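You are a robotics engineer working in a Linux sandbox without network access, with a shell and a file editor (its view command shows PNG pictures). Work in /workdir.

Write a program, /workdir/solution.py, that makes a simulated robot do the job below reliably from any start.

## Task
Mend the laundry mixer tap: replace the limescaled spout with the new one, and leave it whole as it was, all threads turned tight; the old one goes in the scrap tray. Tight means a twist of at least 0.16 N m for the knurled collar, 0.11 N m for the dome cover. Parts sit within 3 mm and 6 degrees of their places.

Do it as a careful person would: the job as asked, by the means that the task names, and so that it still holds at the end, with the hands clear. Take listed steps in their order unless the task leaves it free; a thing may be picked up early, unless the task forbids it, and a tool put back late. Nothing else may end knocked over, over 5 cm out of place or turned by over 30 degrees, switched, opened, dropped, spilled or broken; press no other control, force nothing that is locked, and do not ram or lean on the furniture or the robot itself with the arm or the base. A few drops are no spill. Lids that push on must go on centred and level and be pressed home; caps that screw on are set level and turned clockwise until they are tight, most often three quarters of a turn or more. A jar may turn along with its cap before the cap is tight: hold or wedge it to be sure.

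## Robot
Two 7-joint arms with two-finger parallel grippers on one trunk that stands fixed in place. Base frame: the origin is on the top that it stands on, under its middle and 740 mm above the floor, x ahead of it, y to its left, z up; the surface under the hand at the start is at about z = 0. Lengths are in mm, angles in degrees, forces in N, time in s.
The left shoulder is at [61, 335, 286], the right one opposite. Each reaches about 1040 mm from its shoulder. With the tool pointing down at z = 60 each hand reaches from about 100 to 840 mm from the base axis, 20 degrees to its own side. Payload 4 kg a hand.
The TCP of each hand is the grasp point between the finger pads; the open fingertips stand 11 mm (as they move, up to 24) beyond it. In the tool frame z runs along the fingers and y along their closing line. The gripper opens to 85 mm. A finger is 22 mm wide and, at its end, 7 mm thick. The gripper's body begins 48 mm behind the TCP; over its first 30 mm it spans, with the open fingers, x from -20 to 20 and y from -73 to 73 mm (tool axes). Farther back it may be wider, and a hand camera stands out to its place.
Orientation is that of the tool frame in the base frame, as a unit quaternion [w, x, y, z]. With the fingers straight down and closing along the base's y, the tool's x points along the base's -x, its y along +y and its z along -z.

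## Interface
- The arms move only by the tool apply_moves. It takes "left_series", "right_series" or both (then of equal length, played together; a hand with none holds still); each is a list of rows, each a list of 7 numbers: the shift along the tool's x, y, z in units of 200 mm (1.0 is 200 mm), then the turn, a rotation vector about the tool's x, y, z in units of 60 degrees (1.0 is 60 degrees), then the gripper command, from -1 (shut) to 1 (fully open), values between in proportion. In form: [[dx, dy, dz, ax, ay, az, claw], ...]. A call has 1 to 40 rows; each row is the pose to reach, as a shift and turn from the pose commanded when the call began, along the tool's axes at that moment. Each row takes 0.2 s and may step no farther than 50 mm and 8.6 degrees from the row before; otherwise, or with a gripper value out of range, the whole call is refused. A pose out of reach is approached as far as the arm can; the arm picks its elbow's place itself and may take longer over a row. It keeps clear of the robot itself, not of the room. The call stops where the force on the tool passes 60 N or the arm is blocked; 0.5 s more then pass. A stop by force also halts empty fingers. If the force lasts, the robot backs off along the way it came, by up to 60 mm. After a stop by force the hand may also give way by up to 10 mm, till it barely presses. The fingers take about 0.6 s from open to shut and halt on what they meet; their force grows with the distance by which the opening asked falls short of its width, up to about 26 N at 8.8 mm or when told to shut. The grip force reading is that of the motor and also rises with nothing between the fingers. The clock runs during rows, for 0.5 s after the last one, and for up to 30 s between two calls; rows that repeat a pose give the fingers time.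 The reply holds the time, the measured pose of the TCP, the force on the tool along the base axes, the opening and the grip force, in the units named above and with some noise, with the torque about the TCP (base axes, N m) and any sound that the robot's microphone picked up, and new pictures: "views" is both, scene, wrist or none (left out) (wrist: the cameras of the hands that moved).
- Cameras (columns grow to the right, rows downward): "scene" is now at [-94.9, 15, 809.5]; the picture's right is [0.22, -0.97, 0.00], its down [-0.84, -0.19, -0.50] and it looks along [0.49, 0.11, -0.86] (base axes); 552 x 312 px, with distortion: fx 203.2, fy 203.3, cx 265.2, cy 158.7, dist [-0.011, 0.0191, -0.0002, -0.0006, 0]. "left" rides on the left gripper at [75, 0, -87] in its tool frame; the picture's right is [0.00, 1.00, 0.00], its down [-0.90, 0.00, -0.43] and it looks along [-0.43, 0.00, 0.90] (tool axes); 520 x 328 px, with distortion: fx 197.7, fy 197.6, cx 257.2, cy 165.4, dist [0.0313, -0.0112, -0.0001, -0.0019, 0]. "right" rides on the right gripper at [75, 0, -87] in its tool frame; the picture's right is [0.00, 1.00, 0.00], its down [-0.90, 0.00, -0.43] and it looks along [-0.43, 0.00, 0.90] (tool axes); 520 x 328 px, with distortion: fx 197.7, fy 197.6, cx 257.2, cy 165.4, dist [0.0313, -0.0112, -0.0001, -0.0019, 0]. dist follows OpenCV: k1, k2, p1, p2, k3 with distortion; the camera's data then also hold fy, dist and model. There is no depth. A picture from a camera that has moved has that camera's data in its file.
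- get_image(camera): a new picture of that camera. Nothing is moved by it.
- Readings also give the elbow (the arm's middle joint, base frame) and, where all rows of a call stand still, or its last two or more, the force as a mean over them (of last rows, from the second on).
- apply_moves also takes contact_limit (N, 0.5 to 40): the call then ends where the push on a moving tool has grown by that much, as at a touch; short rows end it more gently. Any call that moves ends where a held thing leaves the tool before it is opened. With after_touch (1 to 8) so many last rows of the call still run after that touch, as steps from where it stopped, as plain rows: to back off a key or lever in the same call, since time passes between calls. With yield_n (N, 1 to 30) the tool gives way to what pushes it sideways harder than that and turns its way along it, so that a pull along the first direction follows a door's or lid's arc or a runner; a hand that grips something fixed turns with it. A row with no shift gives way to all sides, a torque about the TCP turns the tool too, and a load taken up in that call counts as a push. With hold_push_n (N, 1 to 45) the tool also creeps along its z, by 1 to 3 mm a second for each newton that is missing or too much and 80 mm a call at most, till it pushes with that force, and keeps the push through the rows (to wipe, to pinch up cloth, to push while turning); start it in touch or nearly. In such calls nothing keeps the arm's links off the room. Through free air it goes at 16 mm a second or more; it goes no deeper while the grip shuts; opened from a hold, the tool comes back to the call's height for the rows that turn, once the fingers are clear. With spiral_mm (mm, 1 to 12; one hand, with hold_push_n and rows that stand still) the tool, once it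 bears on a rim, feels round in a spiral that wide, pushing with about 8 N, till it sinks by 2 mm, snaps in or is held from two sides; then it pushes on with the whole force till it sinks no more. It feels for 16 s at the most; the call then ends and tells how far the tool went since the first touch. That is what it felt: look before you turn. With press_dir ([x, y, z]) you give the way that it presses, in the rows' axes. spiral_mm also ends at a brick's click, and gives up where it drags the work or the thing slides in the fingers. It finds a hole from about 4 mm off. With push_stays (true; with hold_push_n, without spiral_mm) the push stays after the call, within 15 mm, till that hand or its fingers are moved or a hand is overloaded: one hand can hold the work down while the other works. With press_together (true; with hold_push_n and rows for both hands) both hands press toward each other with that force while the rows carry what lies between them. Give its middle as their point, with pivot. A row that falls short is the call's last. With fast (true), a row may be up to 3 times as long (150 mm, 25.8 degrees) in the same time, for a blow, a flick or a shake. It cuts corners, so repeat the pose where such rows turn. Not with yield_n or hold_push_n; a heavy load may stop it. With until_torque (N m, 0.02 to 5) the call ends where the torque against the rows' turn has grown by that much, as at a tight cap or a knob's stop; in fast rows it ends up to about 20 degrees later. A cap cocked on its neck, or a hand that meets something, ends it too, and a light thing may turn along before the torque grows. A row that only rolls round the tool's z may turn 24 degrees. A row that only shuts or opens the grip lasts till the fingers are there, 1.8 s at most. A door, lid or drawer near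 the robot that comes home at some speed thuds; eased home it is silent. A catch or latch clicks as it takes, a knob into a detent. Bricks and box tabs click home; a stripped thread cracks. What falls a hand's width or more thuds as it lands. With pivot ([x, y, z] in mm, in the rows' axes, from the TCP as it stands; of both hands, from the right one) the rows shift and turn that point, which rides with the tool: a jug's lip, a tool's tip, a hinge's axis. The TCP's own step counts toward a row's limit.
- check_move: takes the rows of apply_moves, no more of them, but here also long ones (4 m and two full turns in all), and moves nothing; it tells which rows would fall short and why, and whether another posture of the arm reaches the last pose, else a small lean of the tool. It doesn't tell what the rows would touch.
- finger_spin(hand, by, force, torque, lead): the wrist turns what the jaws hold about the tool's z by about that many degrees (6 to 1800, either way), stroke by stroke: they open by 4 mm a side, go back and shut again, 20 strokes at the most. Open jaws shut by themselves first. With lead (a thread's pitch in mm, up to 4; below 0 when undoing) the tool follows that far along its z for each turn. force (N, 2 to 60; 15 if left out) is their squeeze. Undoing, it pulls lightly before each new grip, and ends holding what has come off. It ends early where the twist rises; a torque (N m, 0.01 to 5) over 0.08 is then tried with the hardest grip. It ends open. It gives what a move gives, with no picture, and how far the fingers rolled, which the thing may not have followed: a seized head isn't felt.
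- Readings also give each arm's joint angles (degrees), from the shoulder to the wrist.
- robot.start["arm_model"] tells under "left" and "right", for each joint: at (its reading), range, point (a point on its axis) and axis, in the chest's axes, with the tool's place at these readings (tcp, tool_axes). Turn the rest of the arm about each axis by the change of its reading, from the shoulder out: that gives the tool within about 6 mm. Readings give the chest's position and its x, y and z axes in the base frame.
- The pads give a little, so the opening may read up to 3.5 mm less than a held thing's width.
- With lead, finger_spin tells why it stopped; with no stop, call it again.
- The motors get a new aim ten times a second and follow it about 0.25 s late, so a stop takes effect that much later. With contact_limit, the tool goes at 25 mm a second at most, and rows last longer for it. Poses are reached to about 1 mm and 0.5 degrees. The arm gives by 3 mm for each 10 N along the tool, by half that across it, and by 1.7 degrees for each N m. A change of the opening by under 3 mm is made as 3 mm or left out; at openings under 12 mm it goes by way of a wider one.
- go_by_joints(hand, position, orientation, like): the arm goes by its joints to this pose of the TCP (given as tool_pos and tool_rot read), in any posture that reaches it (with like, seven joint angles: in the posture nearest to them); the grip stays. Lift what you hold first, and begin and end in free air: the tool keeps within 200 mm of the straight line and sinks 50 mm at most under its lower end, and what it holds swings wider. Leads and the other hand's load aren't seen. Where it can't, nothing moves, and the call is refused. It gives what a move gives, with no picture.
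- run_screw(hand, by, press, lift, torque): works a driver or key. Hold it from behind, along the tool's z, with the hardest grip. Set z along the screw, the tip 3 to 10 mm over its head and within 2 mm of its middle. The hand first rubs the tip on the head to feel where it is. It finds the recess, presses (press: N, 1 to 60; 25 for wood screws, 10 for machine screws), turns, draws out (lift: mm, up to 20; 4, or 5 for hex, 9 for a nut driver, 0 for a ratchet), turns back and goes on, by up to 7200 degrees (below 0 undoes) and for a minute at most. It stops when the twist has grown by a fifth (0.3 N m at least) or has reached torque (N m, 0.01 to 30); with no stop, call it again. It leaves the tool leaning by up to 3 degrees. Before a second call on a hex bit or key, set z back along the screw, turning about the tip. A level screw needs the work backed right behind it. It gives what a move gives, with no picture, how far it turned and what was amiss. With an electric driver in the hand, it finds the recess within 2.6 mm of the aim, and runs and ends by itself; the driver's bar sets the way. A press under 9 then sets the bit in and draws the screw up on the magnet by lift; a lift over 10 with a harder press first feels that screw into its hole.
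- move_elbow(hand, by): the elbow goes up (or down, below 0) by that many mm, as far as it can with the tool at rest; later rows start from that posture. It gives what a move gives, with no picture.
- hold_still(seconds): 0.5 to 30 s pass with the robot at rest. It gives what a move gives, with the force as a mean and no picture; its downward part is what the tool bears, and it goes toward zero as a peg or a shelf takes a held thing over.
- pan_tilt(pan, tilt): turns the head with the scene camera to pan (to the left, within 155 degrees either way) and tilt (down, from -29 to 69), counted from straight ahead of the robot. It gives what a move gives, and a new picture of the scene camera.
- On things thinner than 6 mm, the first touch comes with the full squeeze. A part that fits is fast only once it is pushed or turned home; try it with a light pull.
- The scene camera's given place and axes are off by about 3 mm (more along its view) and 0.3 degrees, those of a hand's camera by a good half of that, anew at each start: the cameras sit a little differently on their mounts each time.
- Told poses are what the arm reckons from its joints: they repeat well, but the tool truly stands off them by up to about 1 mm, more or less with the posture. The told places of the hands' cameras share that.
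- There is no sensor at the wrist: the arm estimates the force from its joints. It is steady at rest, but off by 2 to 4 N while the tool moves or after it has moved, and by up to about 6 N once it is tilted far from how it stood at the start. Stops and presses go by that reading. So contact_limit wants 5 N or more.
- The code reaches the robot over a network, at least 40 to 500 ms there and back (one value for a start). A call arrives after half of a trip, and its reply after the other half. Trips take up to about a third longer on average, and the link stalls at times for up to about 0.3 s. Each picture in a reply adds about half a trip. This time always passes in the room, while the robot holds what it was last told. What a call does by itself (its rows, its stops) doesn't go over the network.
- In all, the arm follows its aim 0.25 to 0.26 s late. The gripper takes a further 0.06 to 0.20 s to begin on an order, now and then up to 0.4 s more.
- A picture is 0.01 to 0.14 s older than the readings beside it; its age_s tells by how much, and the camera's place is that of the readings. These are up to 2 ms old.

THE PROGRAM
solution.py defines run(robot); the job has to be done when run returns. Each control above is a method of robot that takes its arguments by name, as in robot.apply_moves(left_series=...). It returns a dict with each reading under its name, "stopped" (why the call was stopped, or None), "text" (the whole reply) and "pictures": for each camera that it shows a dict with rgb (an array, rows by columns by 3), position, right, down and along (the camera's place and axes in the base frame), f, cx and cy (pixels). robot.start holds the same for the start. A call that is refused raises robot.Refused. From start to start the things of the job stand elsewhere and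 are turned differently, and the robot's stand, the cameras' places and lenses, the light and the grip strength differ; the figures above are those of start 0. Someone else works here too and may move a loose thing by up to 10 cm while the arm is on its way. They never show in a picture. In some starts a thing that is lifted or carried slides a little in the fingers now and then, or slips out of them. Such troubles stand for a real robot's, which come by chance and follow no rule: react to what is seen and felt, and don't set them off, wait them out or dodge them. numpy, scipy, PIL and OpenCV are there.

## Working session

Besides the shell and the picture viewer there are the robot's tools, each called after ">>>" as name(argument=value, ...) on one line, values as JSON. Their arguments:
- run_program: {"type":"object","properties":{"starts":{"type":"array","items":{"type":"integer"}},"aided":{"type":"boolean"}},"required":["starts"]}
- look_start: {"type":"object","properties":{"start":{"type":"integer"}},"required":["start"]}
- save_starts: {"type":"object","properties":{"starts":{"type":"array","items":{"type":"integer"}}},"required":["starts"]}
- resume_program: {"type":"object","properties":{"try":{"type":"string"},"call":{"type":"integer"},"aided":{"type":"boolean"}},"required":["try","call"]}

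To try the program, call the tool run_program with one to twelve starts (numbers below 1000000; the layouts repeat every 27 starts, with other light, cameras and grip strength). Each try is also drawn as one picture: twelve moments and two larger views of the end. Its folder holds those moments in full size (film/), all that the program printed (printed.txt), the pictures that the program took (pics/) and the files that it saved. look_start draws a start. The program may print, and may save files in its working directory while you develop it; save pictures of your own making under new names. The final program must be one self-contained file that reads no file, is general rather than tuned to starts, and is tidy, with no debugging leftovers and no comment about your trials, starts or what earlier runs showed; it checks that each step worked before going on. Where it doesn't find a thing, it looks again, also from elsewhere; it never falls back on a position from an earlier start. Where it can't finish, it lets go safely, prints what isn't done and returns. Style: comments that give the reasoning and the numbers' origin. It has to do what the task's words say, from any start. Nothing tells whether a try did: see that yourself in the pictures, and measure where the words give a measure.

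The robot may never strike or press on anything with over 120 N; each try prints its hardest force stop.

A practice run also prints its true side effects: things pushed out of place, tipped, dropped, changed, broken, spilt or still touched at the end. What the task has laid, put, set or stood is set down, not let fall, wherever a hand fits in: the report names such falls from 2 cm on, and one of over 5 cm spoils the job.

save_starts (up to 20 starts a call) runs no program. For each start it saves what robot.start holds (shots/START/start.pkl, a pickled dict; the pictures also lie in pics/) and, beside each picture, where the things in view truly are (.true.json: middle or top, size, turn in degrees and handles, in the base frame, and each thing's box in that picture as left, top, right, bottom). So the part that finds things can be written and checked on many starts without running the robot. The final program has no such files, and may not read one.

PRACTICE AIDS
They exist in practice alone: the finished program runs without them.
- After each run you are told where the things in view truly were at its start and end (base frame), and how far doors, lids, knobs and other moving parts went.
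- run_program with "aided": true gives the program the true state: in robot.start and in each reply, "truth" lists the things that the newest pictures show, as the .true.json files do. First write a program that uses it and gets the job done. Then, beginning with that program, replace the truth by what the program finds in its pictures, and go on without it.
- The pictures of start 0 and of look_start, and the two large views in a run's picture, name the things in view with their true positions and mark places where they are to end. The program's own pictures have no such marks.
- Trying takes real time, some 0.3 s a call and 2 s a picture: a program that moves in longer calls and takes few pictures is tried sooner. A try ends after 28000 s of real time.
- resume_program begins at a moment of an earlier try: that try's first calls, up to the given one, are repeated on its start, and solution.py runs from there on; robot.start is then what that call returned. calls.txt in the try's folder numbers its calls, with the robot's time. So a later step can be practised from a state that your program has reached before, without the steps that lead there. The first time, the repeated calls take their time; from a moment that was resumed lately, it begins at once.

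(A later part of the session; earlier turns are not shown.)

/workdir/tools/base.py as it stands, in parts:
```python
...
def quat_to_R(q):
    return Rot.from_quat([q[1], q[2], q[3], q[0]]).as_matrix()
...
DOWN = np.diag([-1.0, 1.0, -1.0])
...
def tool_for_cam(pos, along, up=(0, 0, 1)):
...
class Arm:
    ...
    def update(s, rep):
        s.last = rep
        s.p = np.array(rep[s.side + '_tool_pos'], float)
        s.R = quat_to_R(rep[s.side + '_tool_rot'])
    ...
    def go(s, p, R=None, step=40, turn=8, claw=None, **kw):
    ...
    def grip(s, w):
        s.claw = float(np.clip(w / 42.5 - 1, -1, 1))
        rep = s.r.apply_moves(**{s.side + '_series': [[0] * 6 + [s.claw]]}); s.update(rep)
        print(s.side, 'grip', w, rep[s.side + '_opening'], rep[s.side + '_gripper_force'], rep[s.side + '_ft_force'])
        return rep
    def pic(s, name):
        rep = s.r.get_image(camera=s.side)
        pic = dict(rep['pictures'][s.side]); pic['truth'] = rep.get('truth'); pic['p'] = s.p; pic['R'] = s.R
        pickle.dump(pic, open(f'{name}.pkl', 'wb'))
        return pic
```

View /workdir/view/a.png

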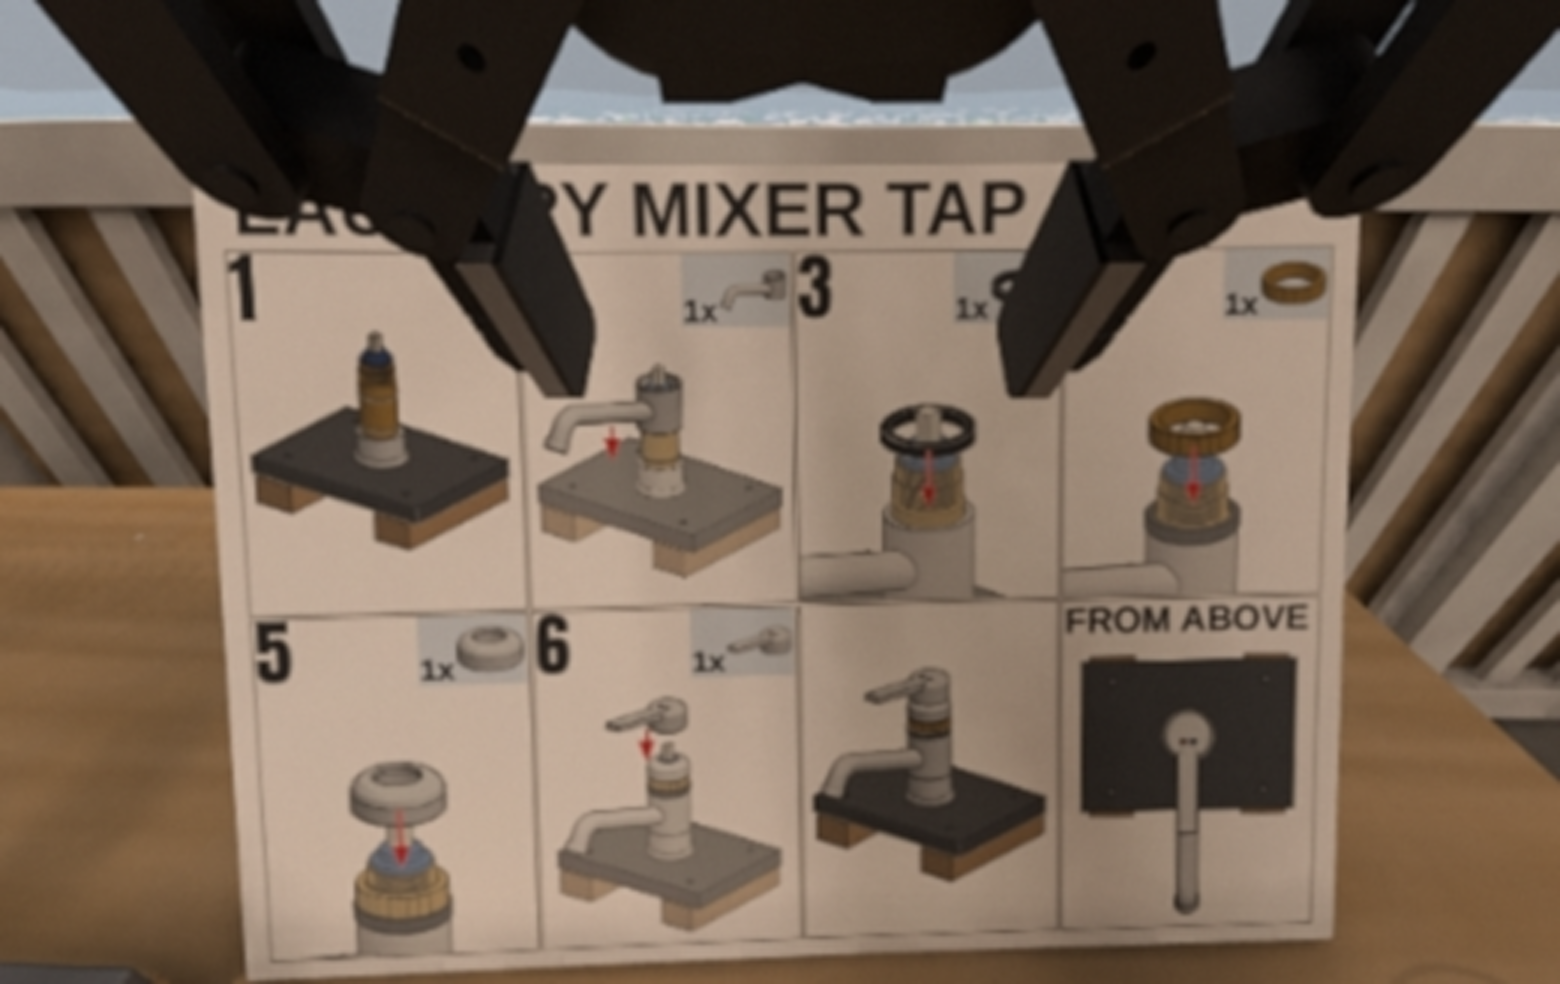

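View /workdir/view/b.png

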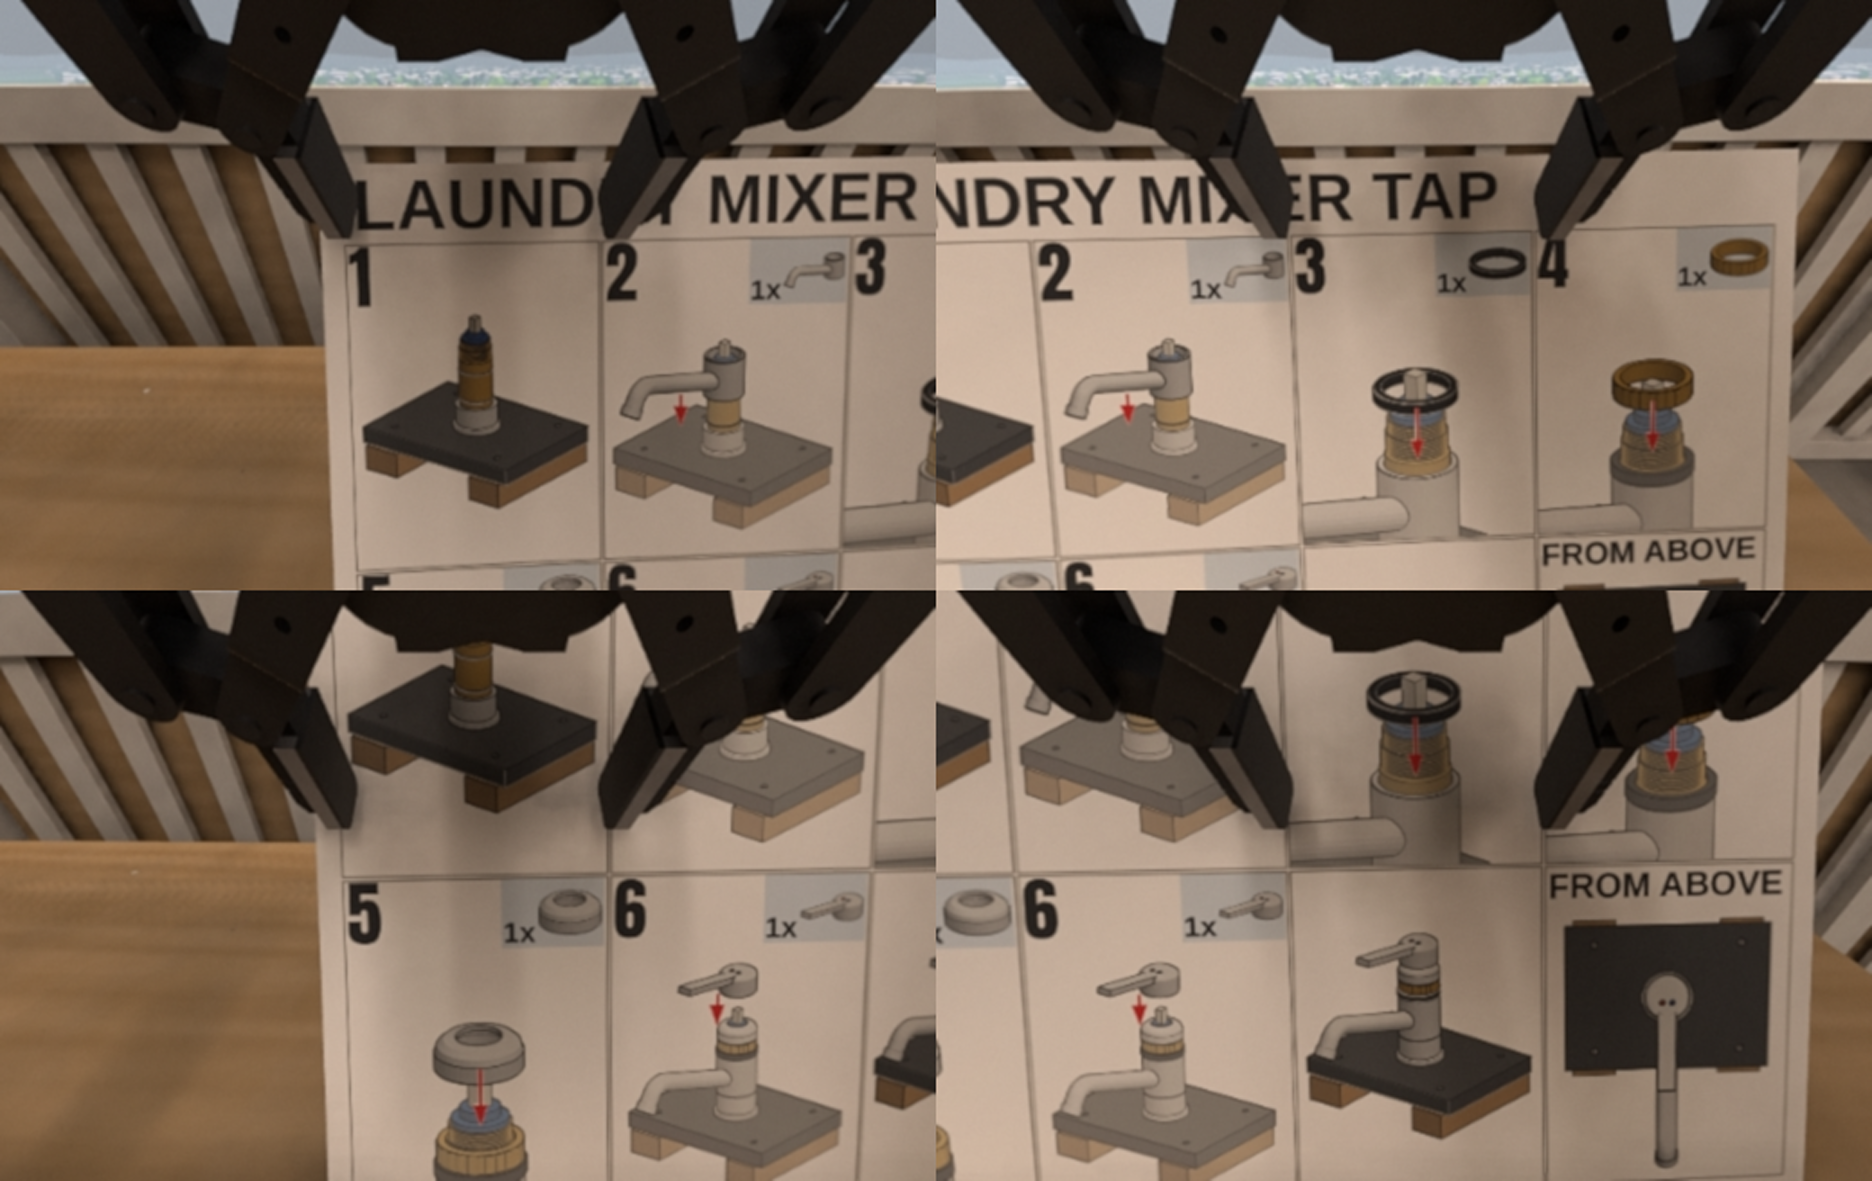

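```bash
cd /workdir; cat > exp1.py <<'E'
def look(a, tgt, az, el, dist, name, off=12):
    # camera at azimuth/elevation from target; target appears above picture centre
    d = np.array([np.cos(np.radians(el))*np.cos(np.radians(az)), np.cos(np.radians(el))*np.sin(np.radians(az)), np.sin(np.radians(el))])
    e2 = el - off
    al = -np.array([np.cos(np.radians(e2))*np.cos(np.radians(az)), np.cos(np.radians(e2))*np.sin(np.radians(az)), np.sin(np.radians(e2))])
    p, R = tool_for_cam(np.array(tgt) + d * dist, al, (0,0,-1))
    a.go(p, R); a.pic(name)
def run(robot):
    a = Arm(robot, 'right'); b = Arm(robot, 'left')
    b.go([350, 400, 420]); a.go([353,-131,400])
    c = np.array([420., 0, 160])
    look(a, c, 230, 50, 190, 't0')
    look(a, c, 240, 25, 130, 't1', 20)
    look(a, [400,0,120], 260, 10, 130, 't2', 25)
    look(a, c, 230, 50, 190, 't3')
    a.go([420, -100, 320], DOWN)
    a.go([420, 0, 250], DOWN); a.pic('t4')
    a.go([420, 0, 320], DOWN)
    a.go([330, -210, 250], DOWN); a.pic('s0')
    a.go([330, -210, 150], DOWN); a.pic('s1')
    a.go([330, -210, 250], DOWN)
    a.go([350, -350, 400], DOWN)
    s = np.array([301., -201, 59])
    look(b, c+[0,0,100], 130, 50, 190, 't5')
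    look(b, [380,0,130], 100, 20, 170, 't6', 25)
    look(b, [420,0,160], 95, 5, 110, 't7', 28)
    look(b, [380,0,130], 100, 20, 170, 't8', 25)
    look(b, c+[0,0,100], 130, 50, 190, 't9')
E
cat tools/base.py exp1.py > solution.py
```

```text
(no output)
```

>>> run_program(starts=[0], aided=true)

```text
start 0: the program ran to its end; ended at 40 s after 30 calls; force stops 0; side effects: none; picture: runs/005_start0/film.png
truly, at the start (base frame, mm): new spout middle [301.0, -201.0, 59.0], turned -109.0 degrees; glide ring middle [419.0, 0.0, 134.0], turned -90.0 degrees; knurled collar middle [420.0, 0.0, 145.0], turned -90.0 degrees; dome cover middle [420.0, 0.0, 160.0], turned -90.0 degrees; tap handle middle [382.0, 0.0, 190.0], turned -90.0 degrees; limescaled spout middle [341.0, 0.0, 117.0], turned -90.0 degrees; mixer scrap top [467.0, 304.0, 4.0], turned -59.0 degrees; spout stand middle [311.0, -204.0, 24.0], turned -109.0 degrees; leaflet middle [610.0, -319.0, 133.0], turned -88.0 degrees
truly, at the end (base frame, mm): new spout middle [301.0, -201.0, 59.0], turned -109.0 degrees; glide ring middle [419.0, 0.0, 134.0], turned -90.0 degrees; knurled collar middle [420.0, 0.0, 145.0], turned -90.0 degrees; dome cover middle [420.0, 0.0, 160.0], turned -90.0 degrees; tap handle middle [382.0, 0.0, 190.0], turned -90.0 degrees; limescaled spout middle [341.0, 0.0, 117.0], turned -90.0 degrees; mixer scrap top [467.0, 304.0, 4.0], turned -59.0 degrees; leaflet middle [610.0, -319.0, 133.0], turned -88.0 degrees; spout stand middle [311.0, -204.0, 24.0], turned -109.0 degrees
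6.2, 175.5]
right t 4.0 go [ 353 -131  400] err [0.2 0.  0. ] 0.0 F [0.0, 0.6, -0.6] open 85.2 stop None J [10.3, 6.5, -27.2, 83.3, 3.1, 90.5, 142.7]
right t 6.1 go [409.5 -12.5 260.9] err [-0.3 -0.2 -0.1] 0.3 F [0.0, 0.7, -0.7] open 85.2 stop None J [-1.5, 14.9, -49.1, 110.5, 15.0, 34.2, 175.5]
right t 8.3 go [417.6  -4.1 235.1] err [-0.5  0.2  0.1] 0.2 F [1.5, -0.3, -0.3] open 85.2 stop None J [-2.1, 21.2, -31.0, 139.9, 38.7, -35.5, 174.7]
right t 10.9 go [395.  -28.2 200.2] err [ 5.8  7.7 19.1] 3.4 F [13.4, 20.5, 29.4] open 81.6 stop None J [35.1, 55.4, 46.8, 139.8, 74.5, -118.0, 172.7]
right t 13.7 go [409.5 -12.5 260.9] err [ -4.7  -4.3 -17.9] 3.5 F [-1.0, 1.8, 0.1] open 85.2 stop None J [100.2, 47.4, 104.7, 115.1, 111.1, -73.3, 74.9]
right t 16.2 go [ 420 -100  320] err [-0.2 -0.6 -0.7] 0.3 F [0.7, 1.7, 1.3] open 85.2 stop None J [80.9, 48.3, 104.9, 86.6, 131.8, -103.3, 16.5]
right t 17.9 go [420   0 250] err [-0.1  0.3 -0.2] 0.2 F [-0.4, 0.1, -1.0] open 85.2 stop None J [84.2, 55.5, 95.7, 83.5, 124.0, -98.3, 3.6]
right t 19.4 go [420   0 320] err [ 0.3 -0.4  0.6] 0.5 F [1.3, 1.8, -1.1] open 85.2 stop None J [82.0, 48.5, 93.8, 73.3, 129.8, -104.1, -2.4]
right t 21.2 go [ 330 -210  250] err [ 0.8  0.1 -0.4] 0.6 F [1.6, 0.9, -0.6] open 85.2 stop None J [94.2, 37.5, 111.0, 117.3, 144.3, -80.2, 28.9]
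right t 22.8 go [ 330 -210  150] err [ 0.5 -1.  -0.1] 0.6 F [1.1, 0.2, 0.9] open 85.2 stop None J [84.8, 43.1, 95.5, 128.0, 132.9, -66.4, 36.2]
right t 24.3 go [ 330 -210  250] err [-1.1 -0.8 -0.5] 0.2 F [0.6, 1.8, -0.2] open 85.2 stop None J [94.4, 37.4, 110.9, 117.3, 144.7, -80.1, 28.2]
right t 26.2 go [ 350 -350  400] err [0.5 0.2 0.4] 0.4 F [0.6, 1.0, -0.9] open 85.2 stop None J [85.4, 20.0, 119.5, 93.9, 162.3, -96.1, 33.8]
left t 29.1 go [409.5  12.5 360.9] err [-0.9 -0.8 -2.3] 0.4 F [-0.2, 0.7, 1.2] open 85.2 stop None J [148.9, -24.3, 84.5, 100.1, 33.9, 58.6, 158.9]
left t 32.0 go [371.   51.1 227.6] err [0.2 0.4 0.8] 0.3 F [1.3, 0.3, 1.0] open 85.2 stop None J [140.2, -40.8, 132.9, 142.4, 84.5, -40.3, 176.2]
left t 33.9 go [418.3  19.1 240.5] err [-15.   10.7  -3.8] 6.1 F [1.0, 0.8, 1.9] open 85.2 stop None J [171.2, -42.7, 175.3, 132.7, 90.3, -78.3, 174.7]
left t 35.4 go [371.   51.1 227.6] err [0.  0.3 0.2] 0.7 F [-0.3, -0.3, 1.0] open 85.2 stop None J [166.4, -31.1, 171.0, 141.8, 88.7, -64.5, 172.6]
left t 39.5 go [409.5  12.5 360.9] err [-0.5  0.2 -0.2] 0.8 F [-0.6, -0.1, -0.5] open 85.2 stop None J [176.4, -3.8, 139.0, 99.8, 174.8, -51.7, 15.7]
```

```bash
cd /workdir; cat > tools/show.py <<'E'
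import sys, pickle, numpy as np, cv2
def load(f):
    if f.endswith('.pkl'): return pickle.load(open(f,'rb'))['rgb'][:,:,::-1]
    return cv2.imread(f)
def grid(ims,cols,scale,out,flip=True,crop=None):
    if flip: ims=[i[::-1,::-1] for i in ims]
    if crop: ims=[i[crop[1]:crop[3],crop[0]:crop[2]] for i in ims]
    ims=[cv2.resize(np.ascontiguousarray(i),None,fx=scale,fy=scale,interpolation=cv2.INTER_CUBIC) for i in ims]
    h=max(i.shape[0] for i in ims); w=max(i.shape[1] for i in ims)
    ims=[cv2.copyMakeBorder(i,0,h-i.shape[0],0,w-i.shape[1],cv2.BORDER_CONSTANT) for i in ims]
    while len(ims)%cols: ims.append(np.zeros_like(ims[0]))
    cv2.imwrite(out,np.vstack([np.hstack(ims[r:r+cols]) for r in range(0,len(ims),cols)]))
if __name__=='__main__':
    import argparse
    ap=argparse.ArgumentParser(); ap.add_argument('f',nargs='+'); ap.add_argument('-c',type=int,default=2); ap.add_argument('-s',type=float,default=1.5); ap.add_argument('-o',default='/workdir/view/a.png'); ap.add_argument('--noflip',action='store_true'); ap.add_argument('--crop',type=int,nargs=4)
    a=ap.parse_args(); grid([load(f) for f in a.f],a.c,a.s,a.o,not a.noflip,a.crop)
E
d=runs/005_start0; python3 tools/show.py $d/t1.pkl $d/t2.pkl $d/t4.pkl $d/t6.pkl $d/t7.pkl $d/s1.pkl -c 3 -s 2 --crop 110 40 410 328
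```

```text
(no output)
```

View /workdir/view/a.png

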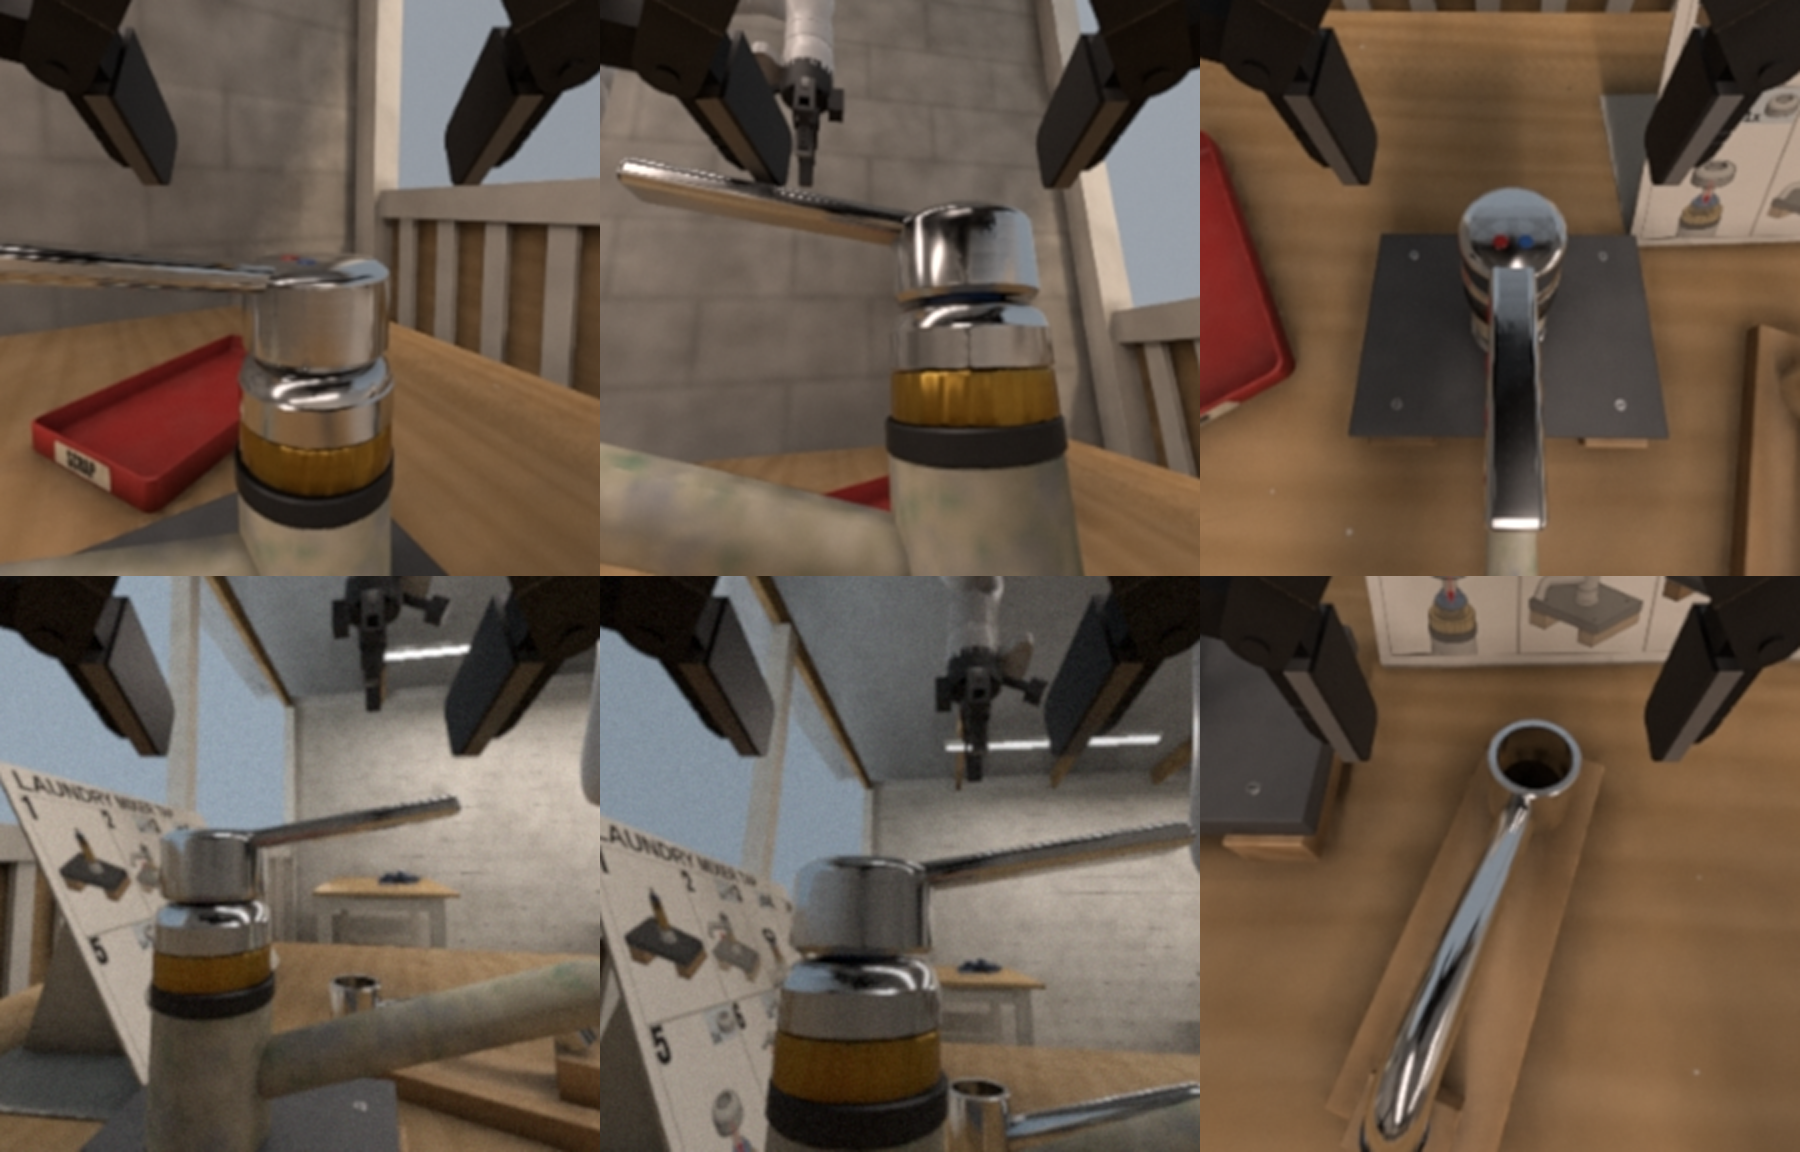

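```bash
cd /workdir; cat >> tools/base.py <<'E'

def brief(rep, side):
    keys = ['tool_pos', 'ft_force', 'moment', 'opening', 'gripper_force']
    extra = [l for l in rep['text'].split('\n') if not l.startswith(('left_', 'right_', 'chest', 'head', 't:'))]
    R = quat_to_R(rep[side + '_tool_rot'])
    yaw = np.degrees(np.arctan2(-R[1, 0], -R[0, 0])); tilt = np.degrees(R[:2, 2])
    print(' t', rep['t'], *[f"{k[:6]} {rep[side + '_' + k]}" for k in keys], 'yaw %.1f' % yaw, 'tilt', np.round(tilt, 2), 'J7', rep[side + '_joint angles'][6], '|', rep['stopped'], extra)
def mv(a, d, turn=0, n=1, **kw):
    """shift in base axes, turn about base z (deg), n rows"""
    dd = a.R.T @ np.asarray(d, float); rv = a.R.T @ np.array([0, 0, turn])
    rows = [[*(dd * k / n / 200), *(rv * k / n / 60), a.claw] for k in range(1, n + 1)]
    rep = a.r.apply_moves(**{a.side + '_series': rows}, **kw); a.update(rep); brief(rep, a.side)
    return rep
def fine(a, p, R, n=3):
    for _ in range(n):
        rows = a.rows(p, R)
        rep = a.r.apply_moves(**{a.side + '_series': rows}); a.update(rep)
        e = a.p - p; ea = np.degrees(Rot.from_matrix(a.R.T @ R).magnitude())
        print('  fine', np.round(e, 2), round(ea, 2), rep[a.side + '_ft_force'])
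        if np.linalg.norm(e) < 0.25 and ea < 0.15: break
def truth(robot, names=None, cam='scene'):
    rep = robot.get_image(camera=cam)
    T = {t['name']: t for t in rep.get('truth', [])}
    for n, t in T.items():
        if names is None or any(k in n for k in names):
            print('   TRUE', n, t.get('centre', t.get('top')), t['yaw'], t.get('tilt'), t.get('foot_top_z'))
    return T
E
cat > exp1.py <<'E'
def run(robot):
    a = Arm(robot, 'right'); b = Arm(robot, 'left')
    b.go([300, 350, 420])
    for w in (85, 60, 48, 0):
        b.go([230, 150, 40], DOWN); b.grip(w)
        mv(b, [0, 0, -35], n=14, contact_limit=6)
        brief(robot.hold_still(seconds=1), 'left')
        mv(b, [0, 0, -1]); mv(b, [0, 0, -1]); mv(b, [0, 0, 1]); mv(b, [0, 0, 1]); mv(b, [0, 0, 1])
    b.go([230, 150, 100], DOWN); b.grip(85)
    b.go([300, 350, 420], DOWN)
    a.go([420, 0, 280], DOWN); fine(a, [420, 0, 280], DOWN, 5)
    a.grip(62)
    a.go([420, 0, 197], DOWN); fine(a, [420, 0, 197], DOWN, 5)
    a.pic('h0')
    a.grip(0); brief(a.last, 'right'); print(a.last['text'])
    a.pic('h1')
    for k in range(14):
        mv(a, [0, 0, 2])
    truth(robot, ['handle'], 'right')
    mv(a, [0, 0, 40], n=3)
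    brief(robot.hold_still(seconds=1), 'right')
    a.pic('h2')
    truth(robot, None, 'right')
E
cat tools/base.py exp1.py > solution.py
```

```text
(no output)
```

>>> run_program(starts=[0], aided=true)

```text
start 0: the program ran to its end; ended at 86 s after 75 calls; force stops 0; side effects: mixer handle is still touched; picture: runs/006_start0/film.png
truly, at the start (base frame, mm): new spout middle [301.0, -201.0, 59.0], turned -109.0 degrees; glide ring middle [419.0, 0.0, 134.0], turned -90.0 degrees; knurled collar middle [420.0, 0.0, 145.0], turned -90.0 degrees; dome cover middle [420.0, 0.0, 160.0], turned -90.0 degrees; tap handle middle [382.0, 0.0, 190.0], turned -90.0 degrees; limescaled spout middle [341.0, 0.0, 117.0], turned -90.0 degrees; mixer scrap top [467.0, 304.0, 4.0], turned -59.0 degrees; spout stand middle [311.0, -204.0, 24.0], turned -109.0 degrees; leaflet middle [610.0, -319.0, 133.0], turned -88.0 degrees
truly, at the end (base frame, mm): new spout middle [301.0, -201.0, 59.0], turned -109.0 degrees; glide ring middle [419.0, 0.0, 134.0], turned -90.0 degrees; knurled collar middle [420.0, 0.0, 145.0], turned -90.0 degrees; dome cover middle [420.0, 0.0, 160.0], turned -90.0 degrees; tap handle middle [382.0, 1.0, 258.0], turned -90.0 degrees; limescaled spout middle [341.0, 0.0, 117.0], turned -90.0 degrees; mixer scrap top [467.0, 304.0, 4.0], turned -59.0 degrees; spout stand middle [311.0, -204.0, 24.0], turned -109.0 degrees; scrap tray middle [467.0, 304.0, 14.0], turned -59.0 degrees; leaflet middle [610.0, -319.0, 133.0], turned -88.0 degrees
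t [ 0.46 -0.23] J7 123.9 | None ["right joints allow a turn about the tool's z of: [360.0, -90.0]"]
 t 77.4 tool_p [419.9, 0.0, 214.6] ft_for [0.8, 1.4, -2.2] moment [-0.29, -0.04, 0.01] openin 44.8 grippe 25.6 yaw -0.1 tilt [ 0.46 -0.46] J7 123.9 | None ["right joints allow a turn about the tool's z of: [360.0, -90.0]"]
 t 78.3 tool_p [419.8, 0.1, 216.9] ft_for [0.2, 1.7, -1.9] moment [-0.29, -0.12, 0.05] openin 44.8 grippe 26.0 yaw -0.1 tilt [ 0.46 -0.46] J7 124.0 | None ["right joints allow a turn about the tool's z of: [360.0, -90.0]"]
 t 79.2 tool_p [419.9, 0.2, 218.7] ft_for [0.2, 1.5, -2.4] moment [-0.32, -0.06, 0.01] openin 44.8 grippe 25.5 yaw -0.1 tilt [ 0.46 -0.46] J7 124.0 | None ["right joints allow a turn about the tool's z of: [360.0, -90.0]"]
 t 80.0 tool_p [420.0, 0.2, 221.1] ft_for [0.6, 1.2, -2.6] moment [-0.22, 0.0, -0.04] openin 44.8 grippe 25.9 yaw -0.1 tilt [ 0.46 -0.46] J7 124.1 | None ["right joints allow a turn about the tool's z of: [360.0, -90.0]"]
 t 80.9 tool_p [419.9, 0.1, 222.9] ft_for [0.6, 1.2, -2.7] moment [-0.22, -0.01, 0.05] openin 44.8 grippe 25.6 yaw -0.1 tilt [ 0.46 -0.46] J7 124.1 | None ["right joints allow a turn about the tool's z of: [360.0, -90.0]"]
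 t 81.8 tool_p [420.0, 0.3, 225.1] ft_for [0.0, 0.8, -2.4] moment [-0.1, -0.08, -0.02] openin 44.8 grippe 25.6 yaw -0.1 tilt [ 0.46 -0.46] J7 124.2 | None ["right joints allow a turn about the tool's z of: [360.0, -90.0]"]
   TRUE tap handle [382.0, 1.0, 218.0] -90.0 0 [198.0, 238.0]
 t 83.3 tool_p [419.9, 0.5, 265.6] ft_for [1.7, 1.0, -2.8] moment [-0.19, -0.01, 0.02] openin 44.8 grippe 26.2 yaw -0.1 tilt [ 0.46 -0.34] J7 125.2 | None ["right joints allow a turn about the tool's z of: [360.0, -90.0]"]
 t 85.1 tool_p [419.9, 0.4, 265.1] ft_for [1.7, 1.0, -2.7] moment [-0.18, -0.01, 0.02] openin 44.8 grippe 25.1 yaw -0.1 tilt [ 0.46 -0.46] J7 125.2 | None []
   TRUE new spout [301.0, -201.0, 59.0] -109.0 0 [20.0, 97.0]
   TRUE glide ring [419.0, 0.0, 134.0] -90.0 1 [130.0, 139.0]
   TRUE knurled collar [420.0, 0.0, 145.0] -90.0 0 [139.0, 151.0]
   TRUE dome cover [420.0, 0.0, 160.0] -90.0 0 [151.0, 169.0]
   TRUE tap handle [382.0, 1.0, 258.0] -90.0 0 [238.0, 278.0]
   TRUE limescaled spout [341.0, 0.0, 117.0] -90.0 1 [77.0, 158.0]
   TRUE mixer scrap [467.0, 304.0, 4.0] -59.0 None None
   TRUE spout stand [311.0, -204.0, 24.0] -109.0 0 [0.0, 48.0]
   TRUE scrap tray [467.0, 304.0, 14.0] -59.0 0 [0.0, 28.0]
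   TRUE leaflet [610.0, -319.0, 133.0] -88.0 0 [0.0, 265.0]
```

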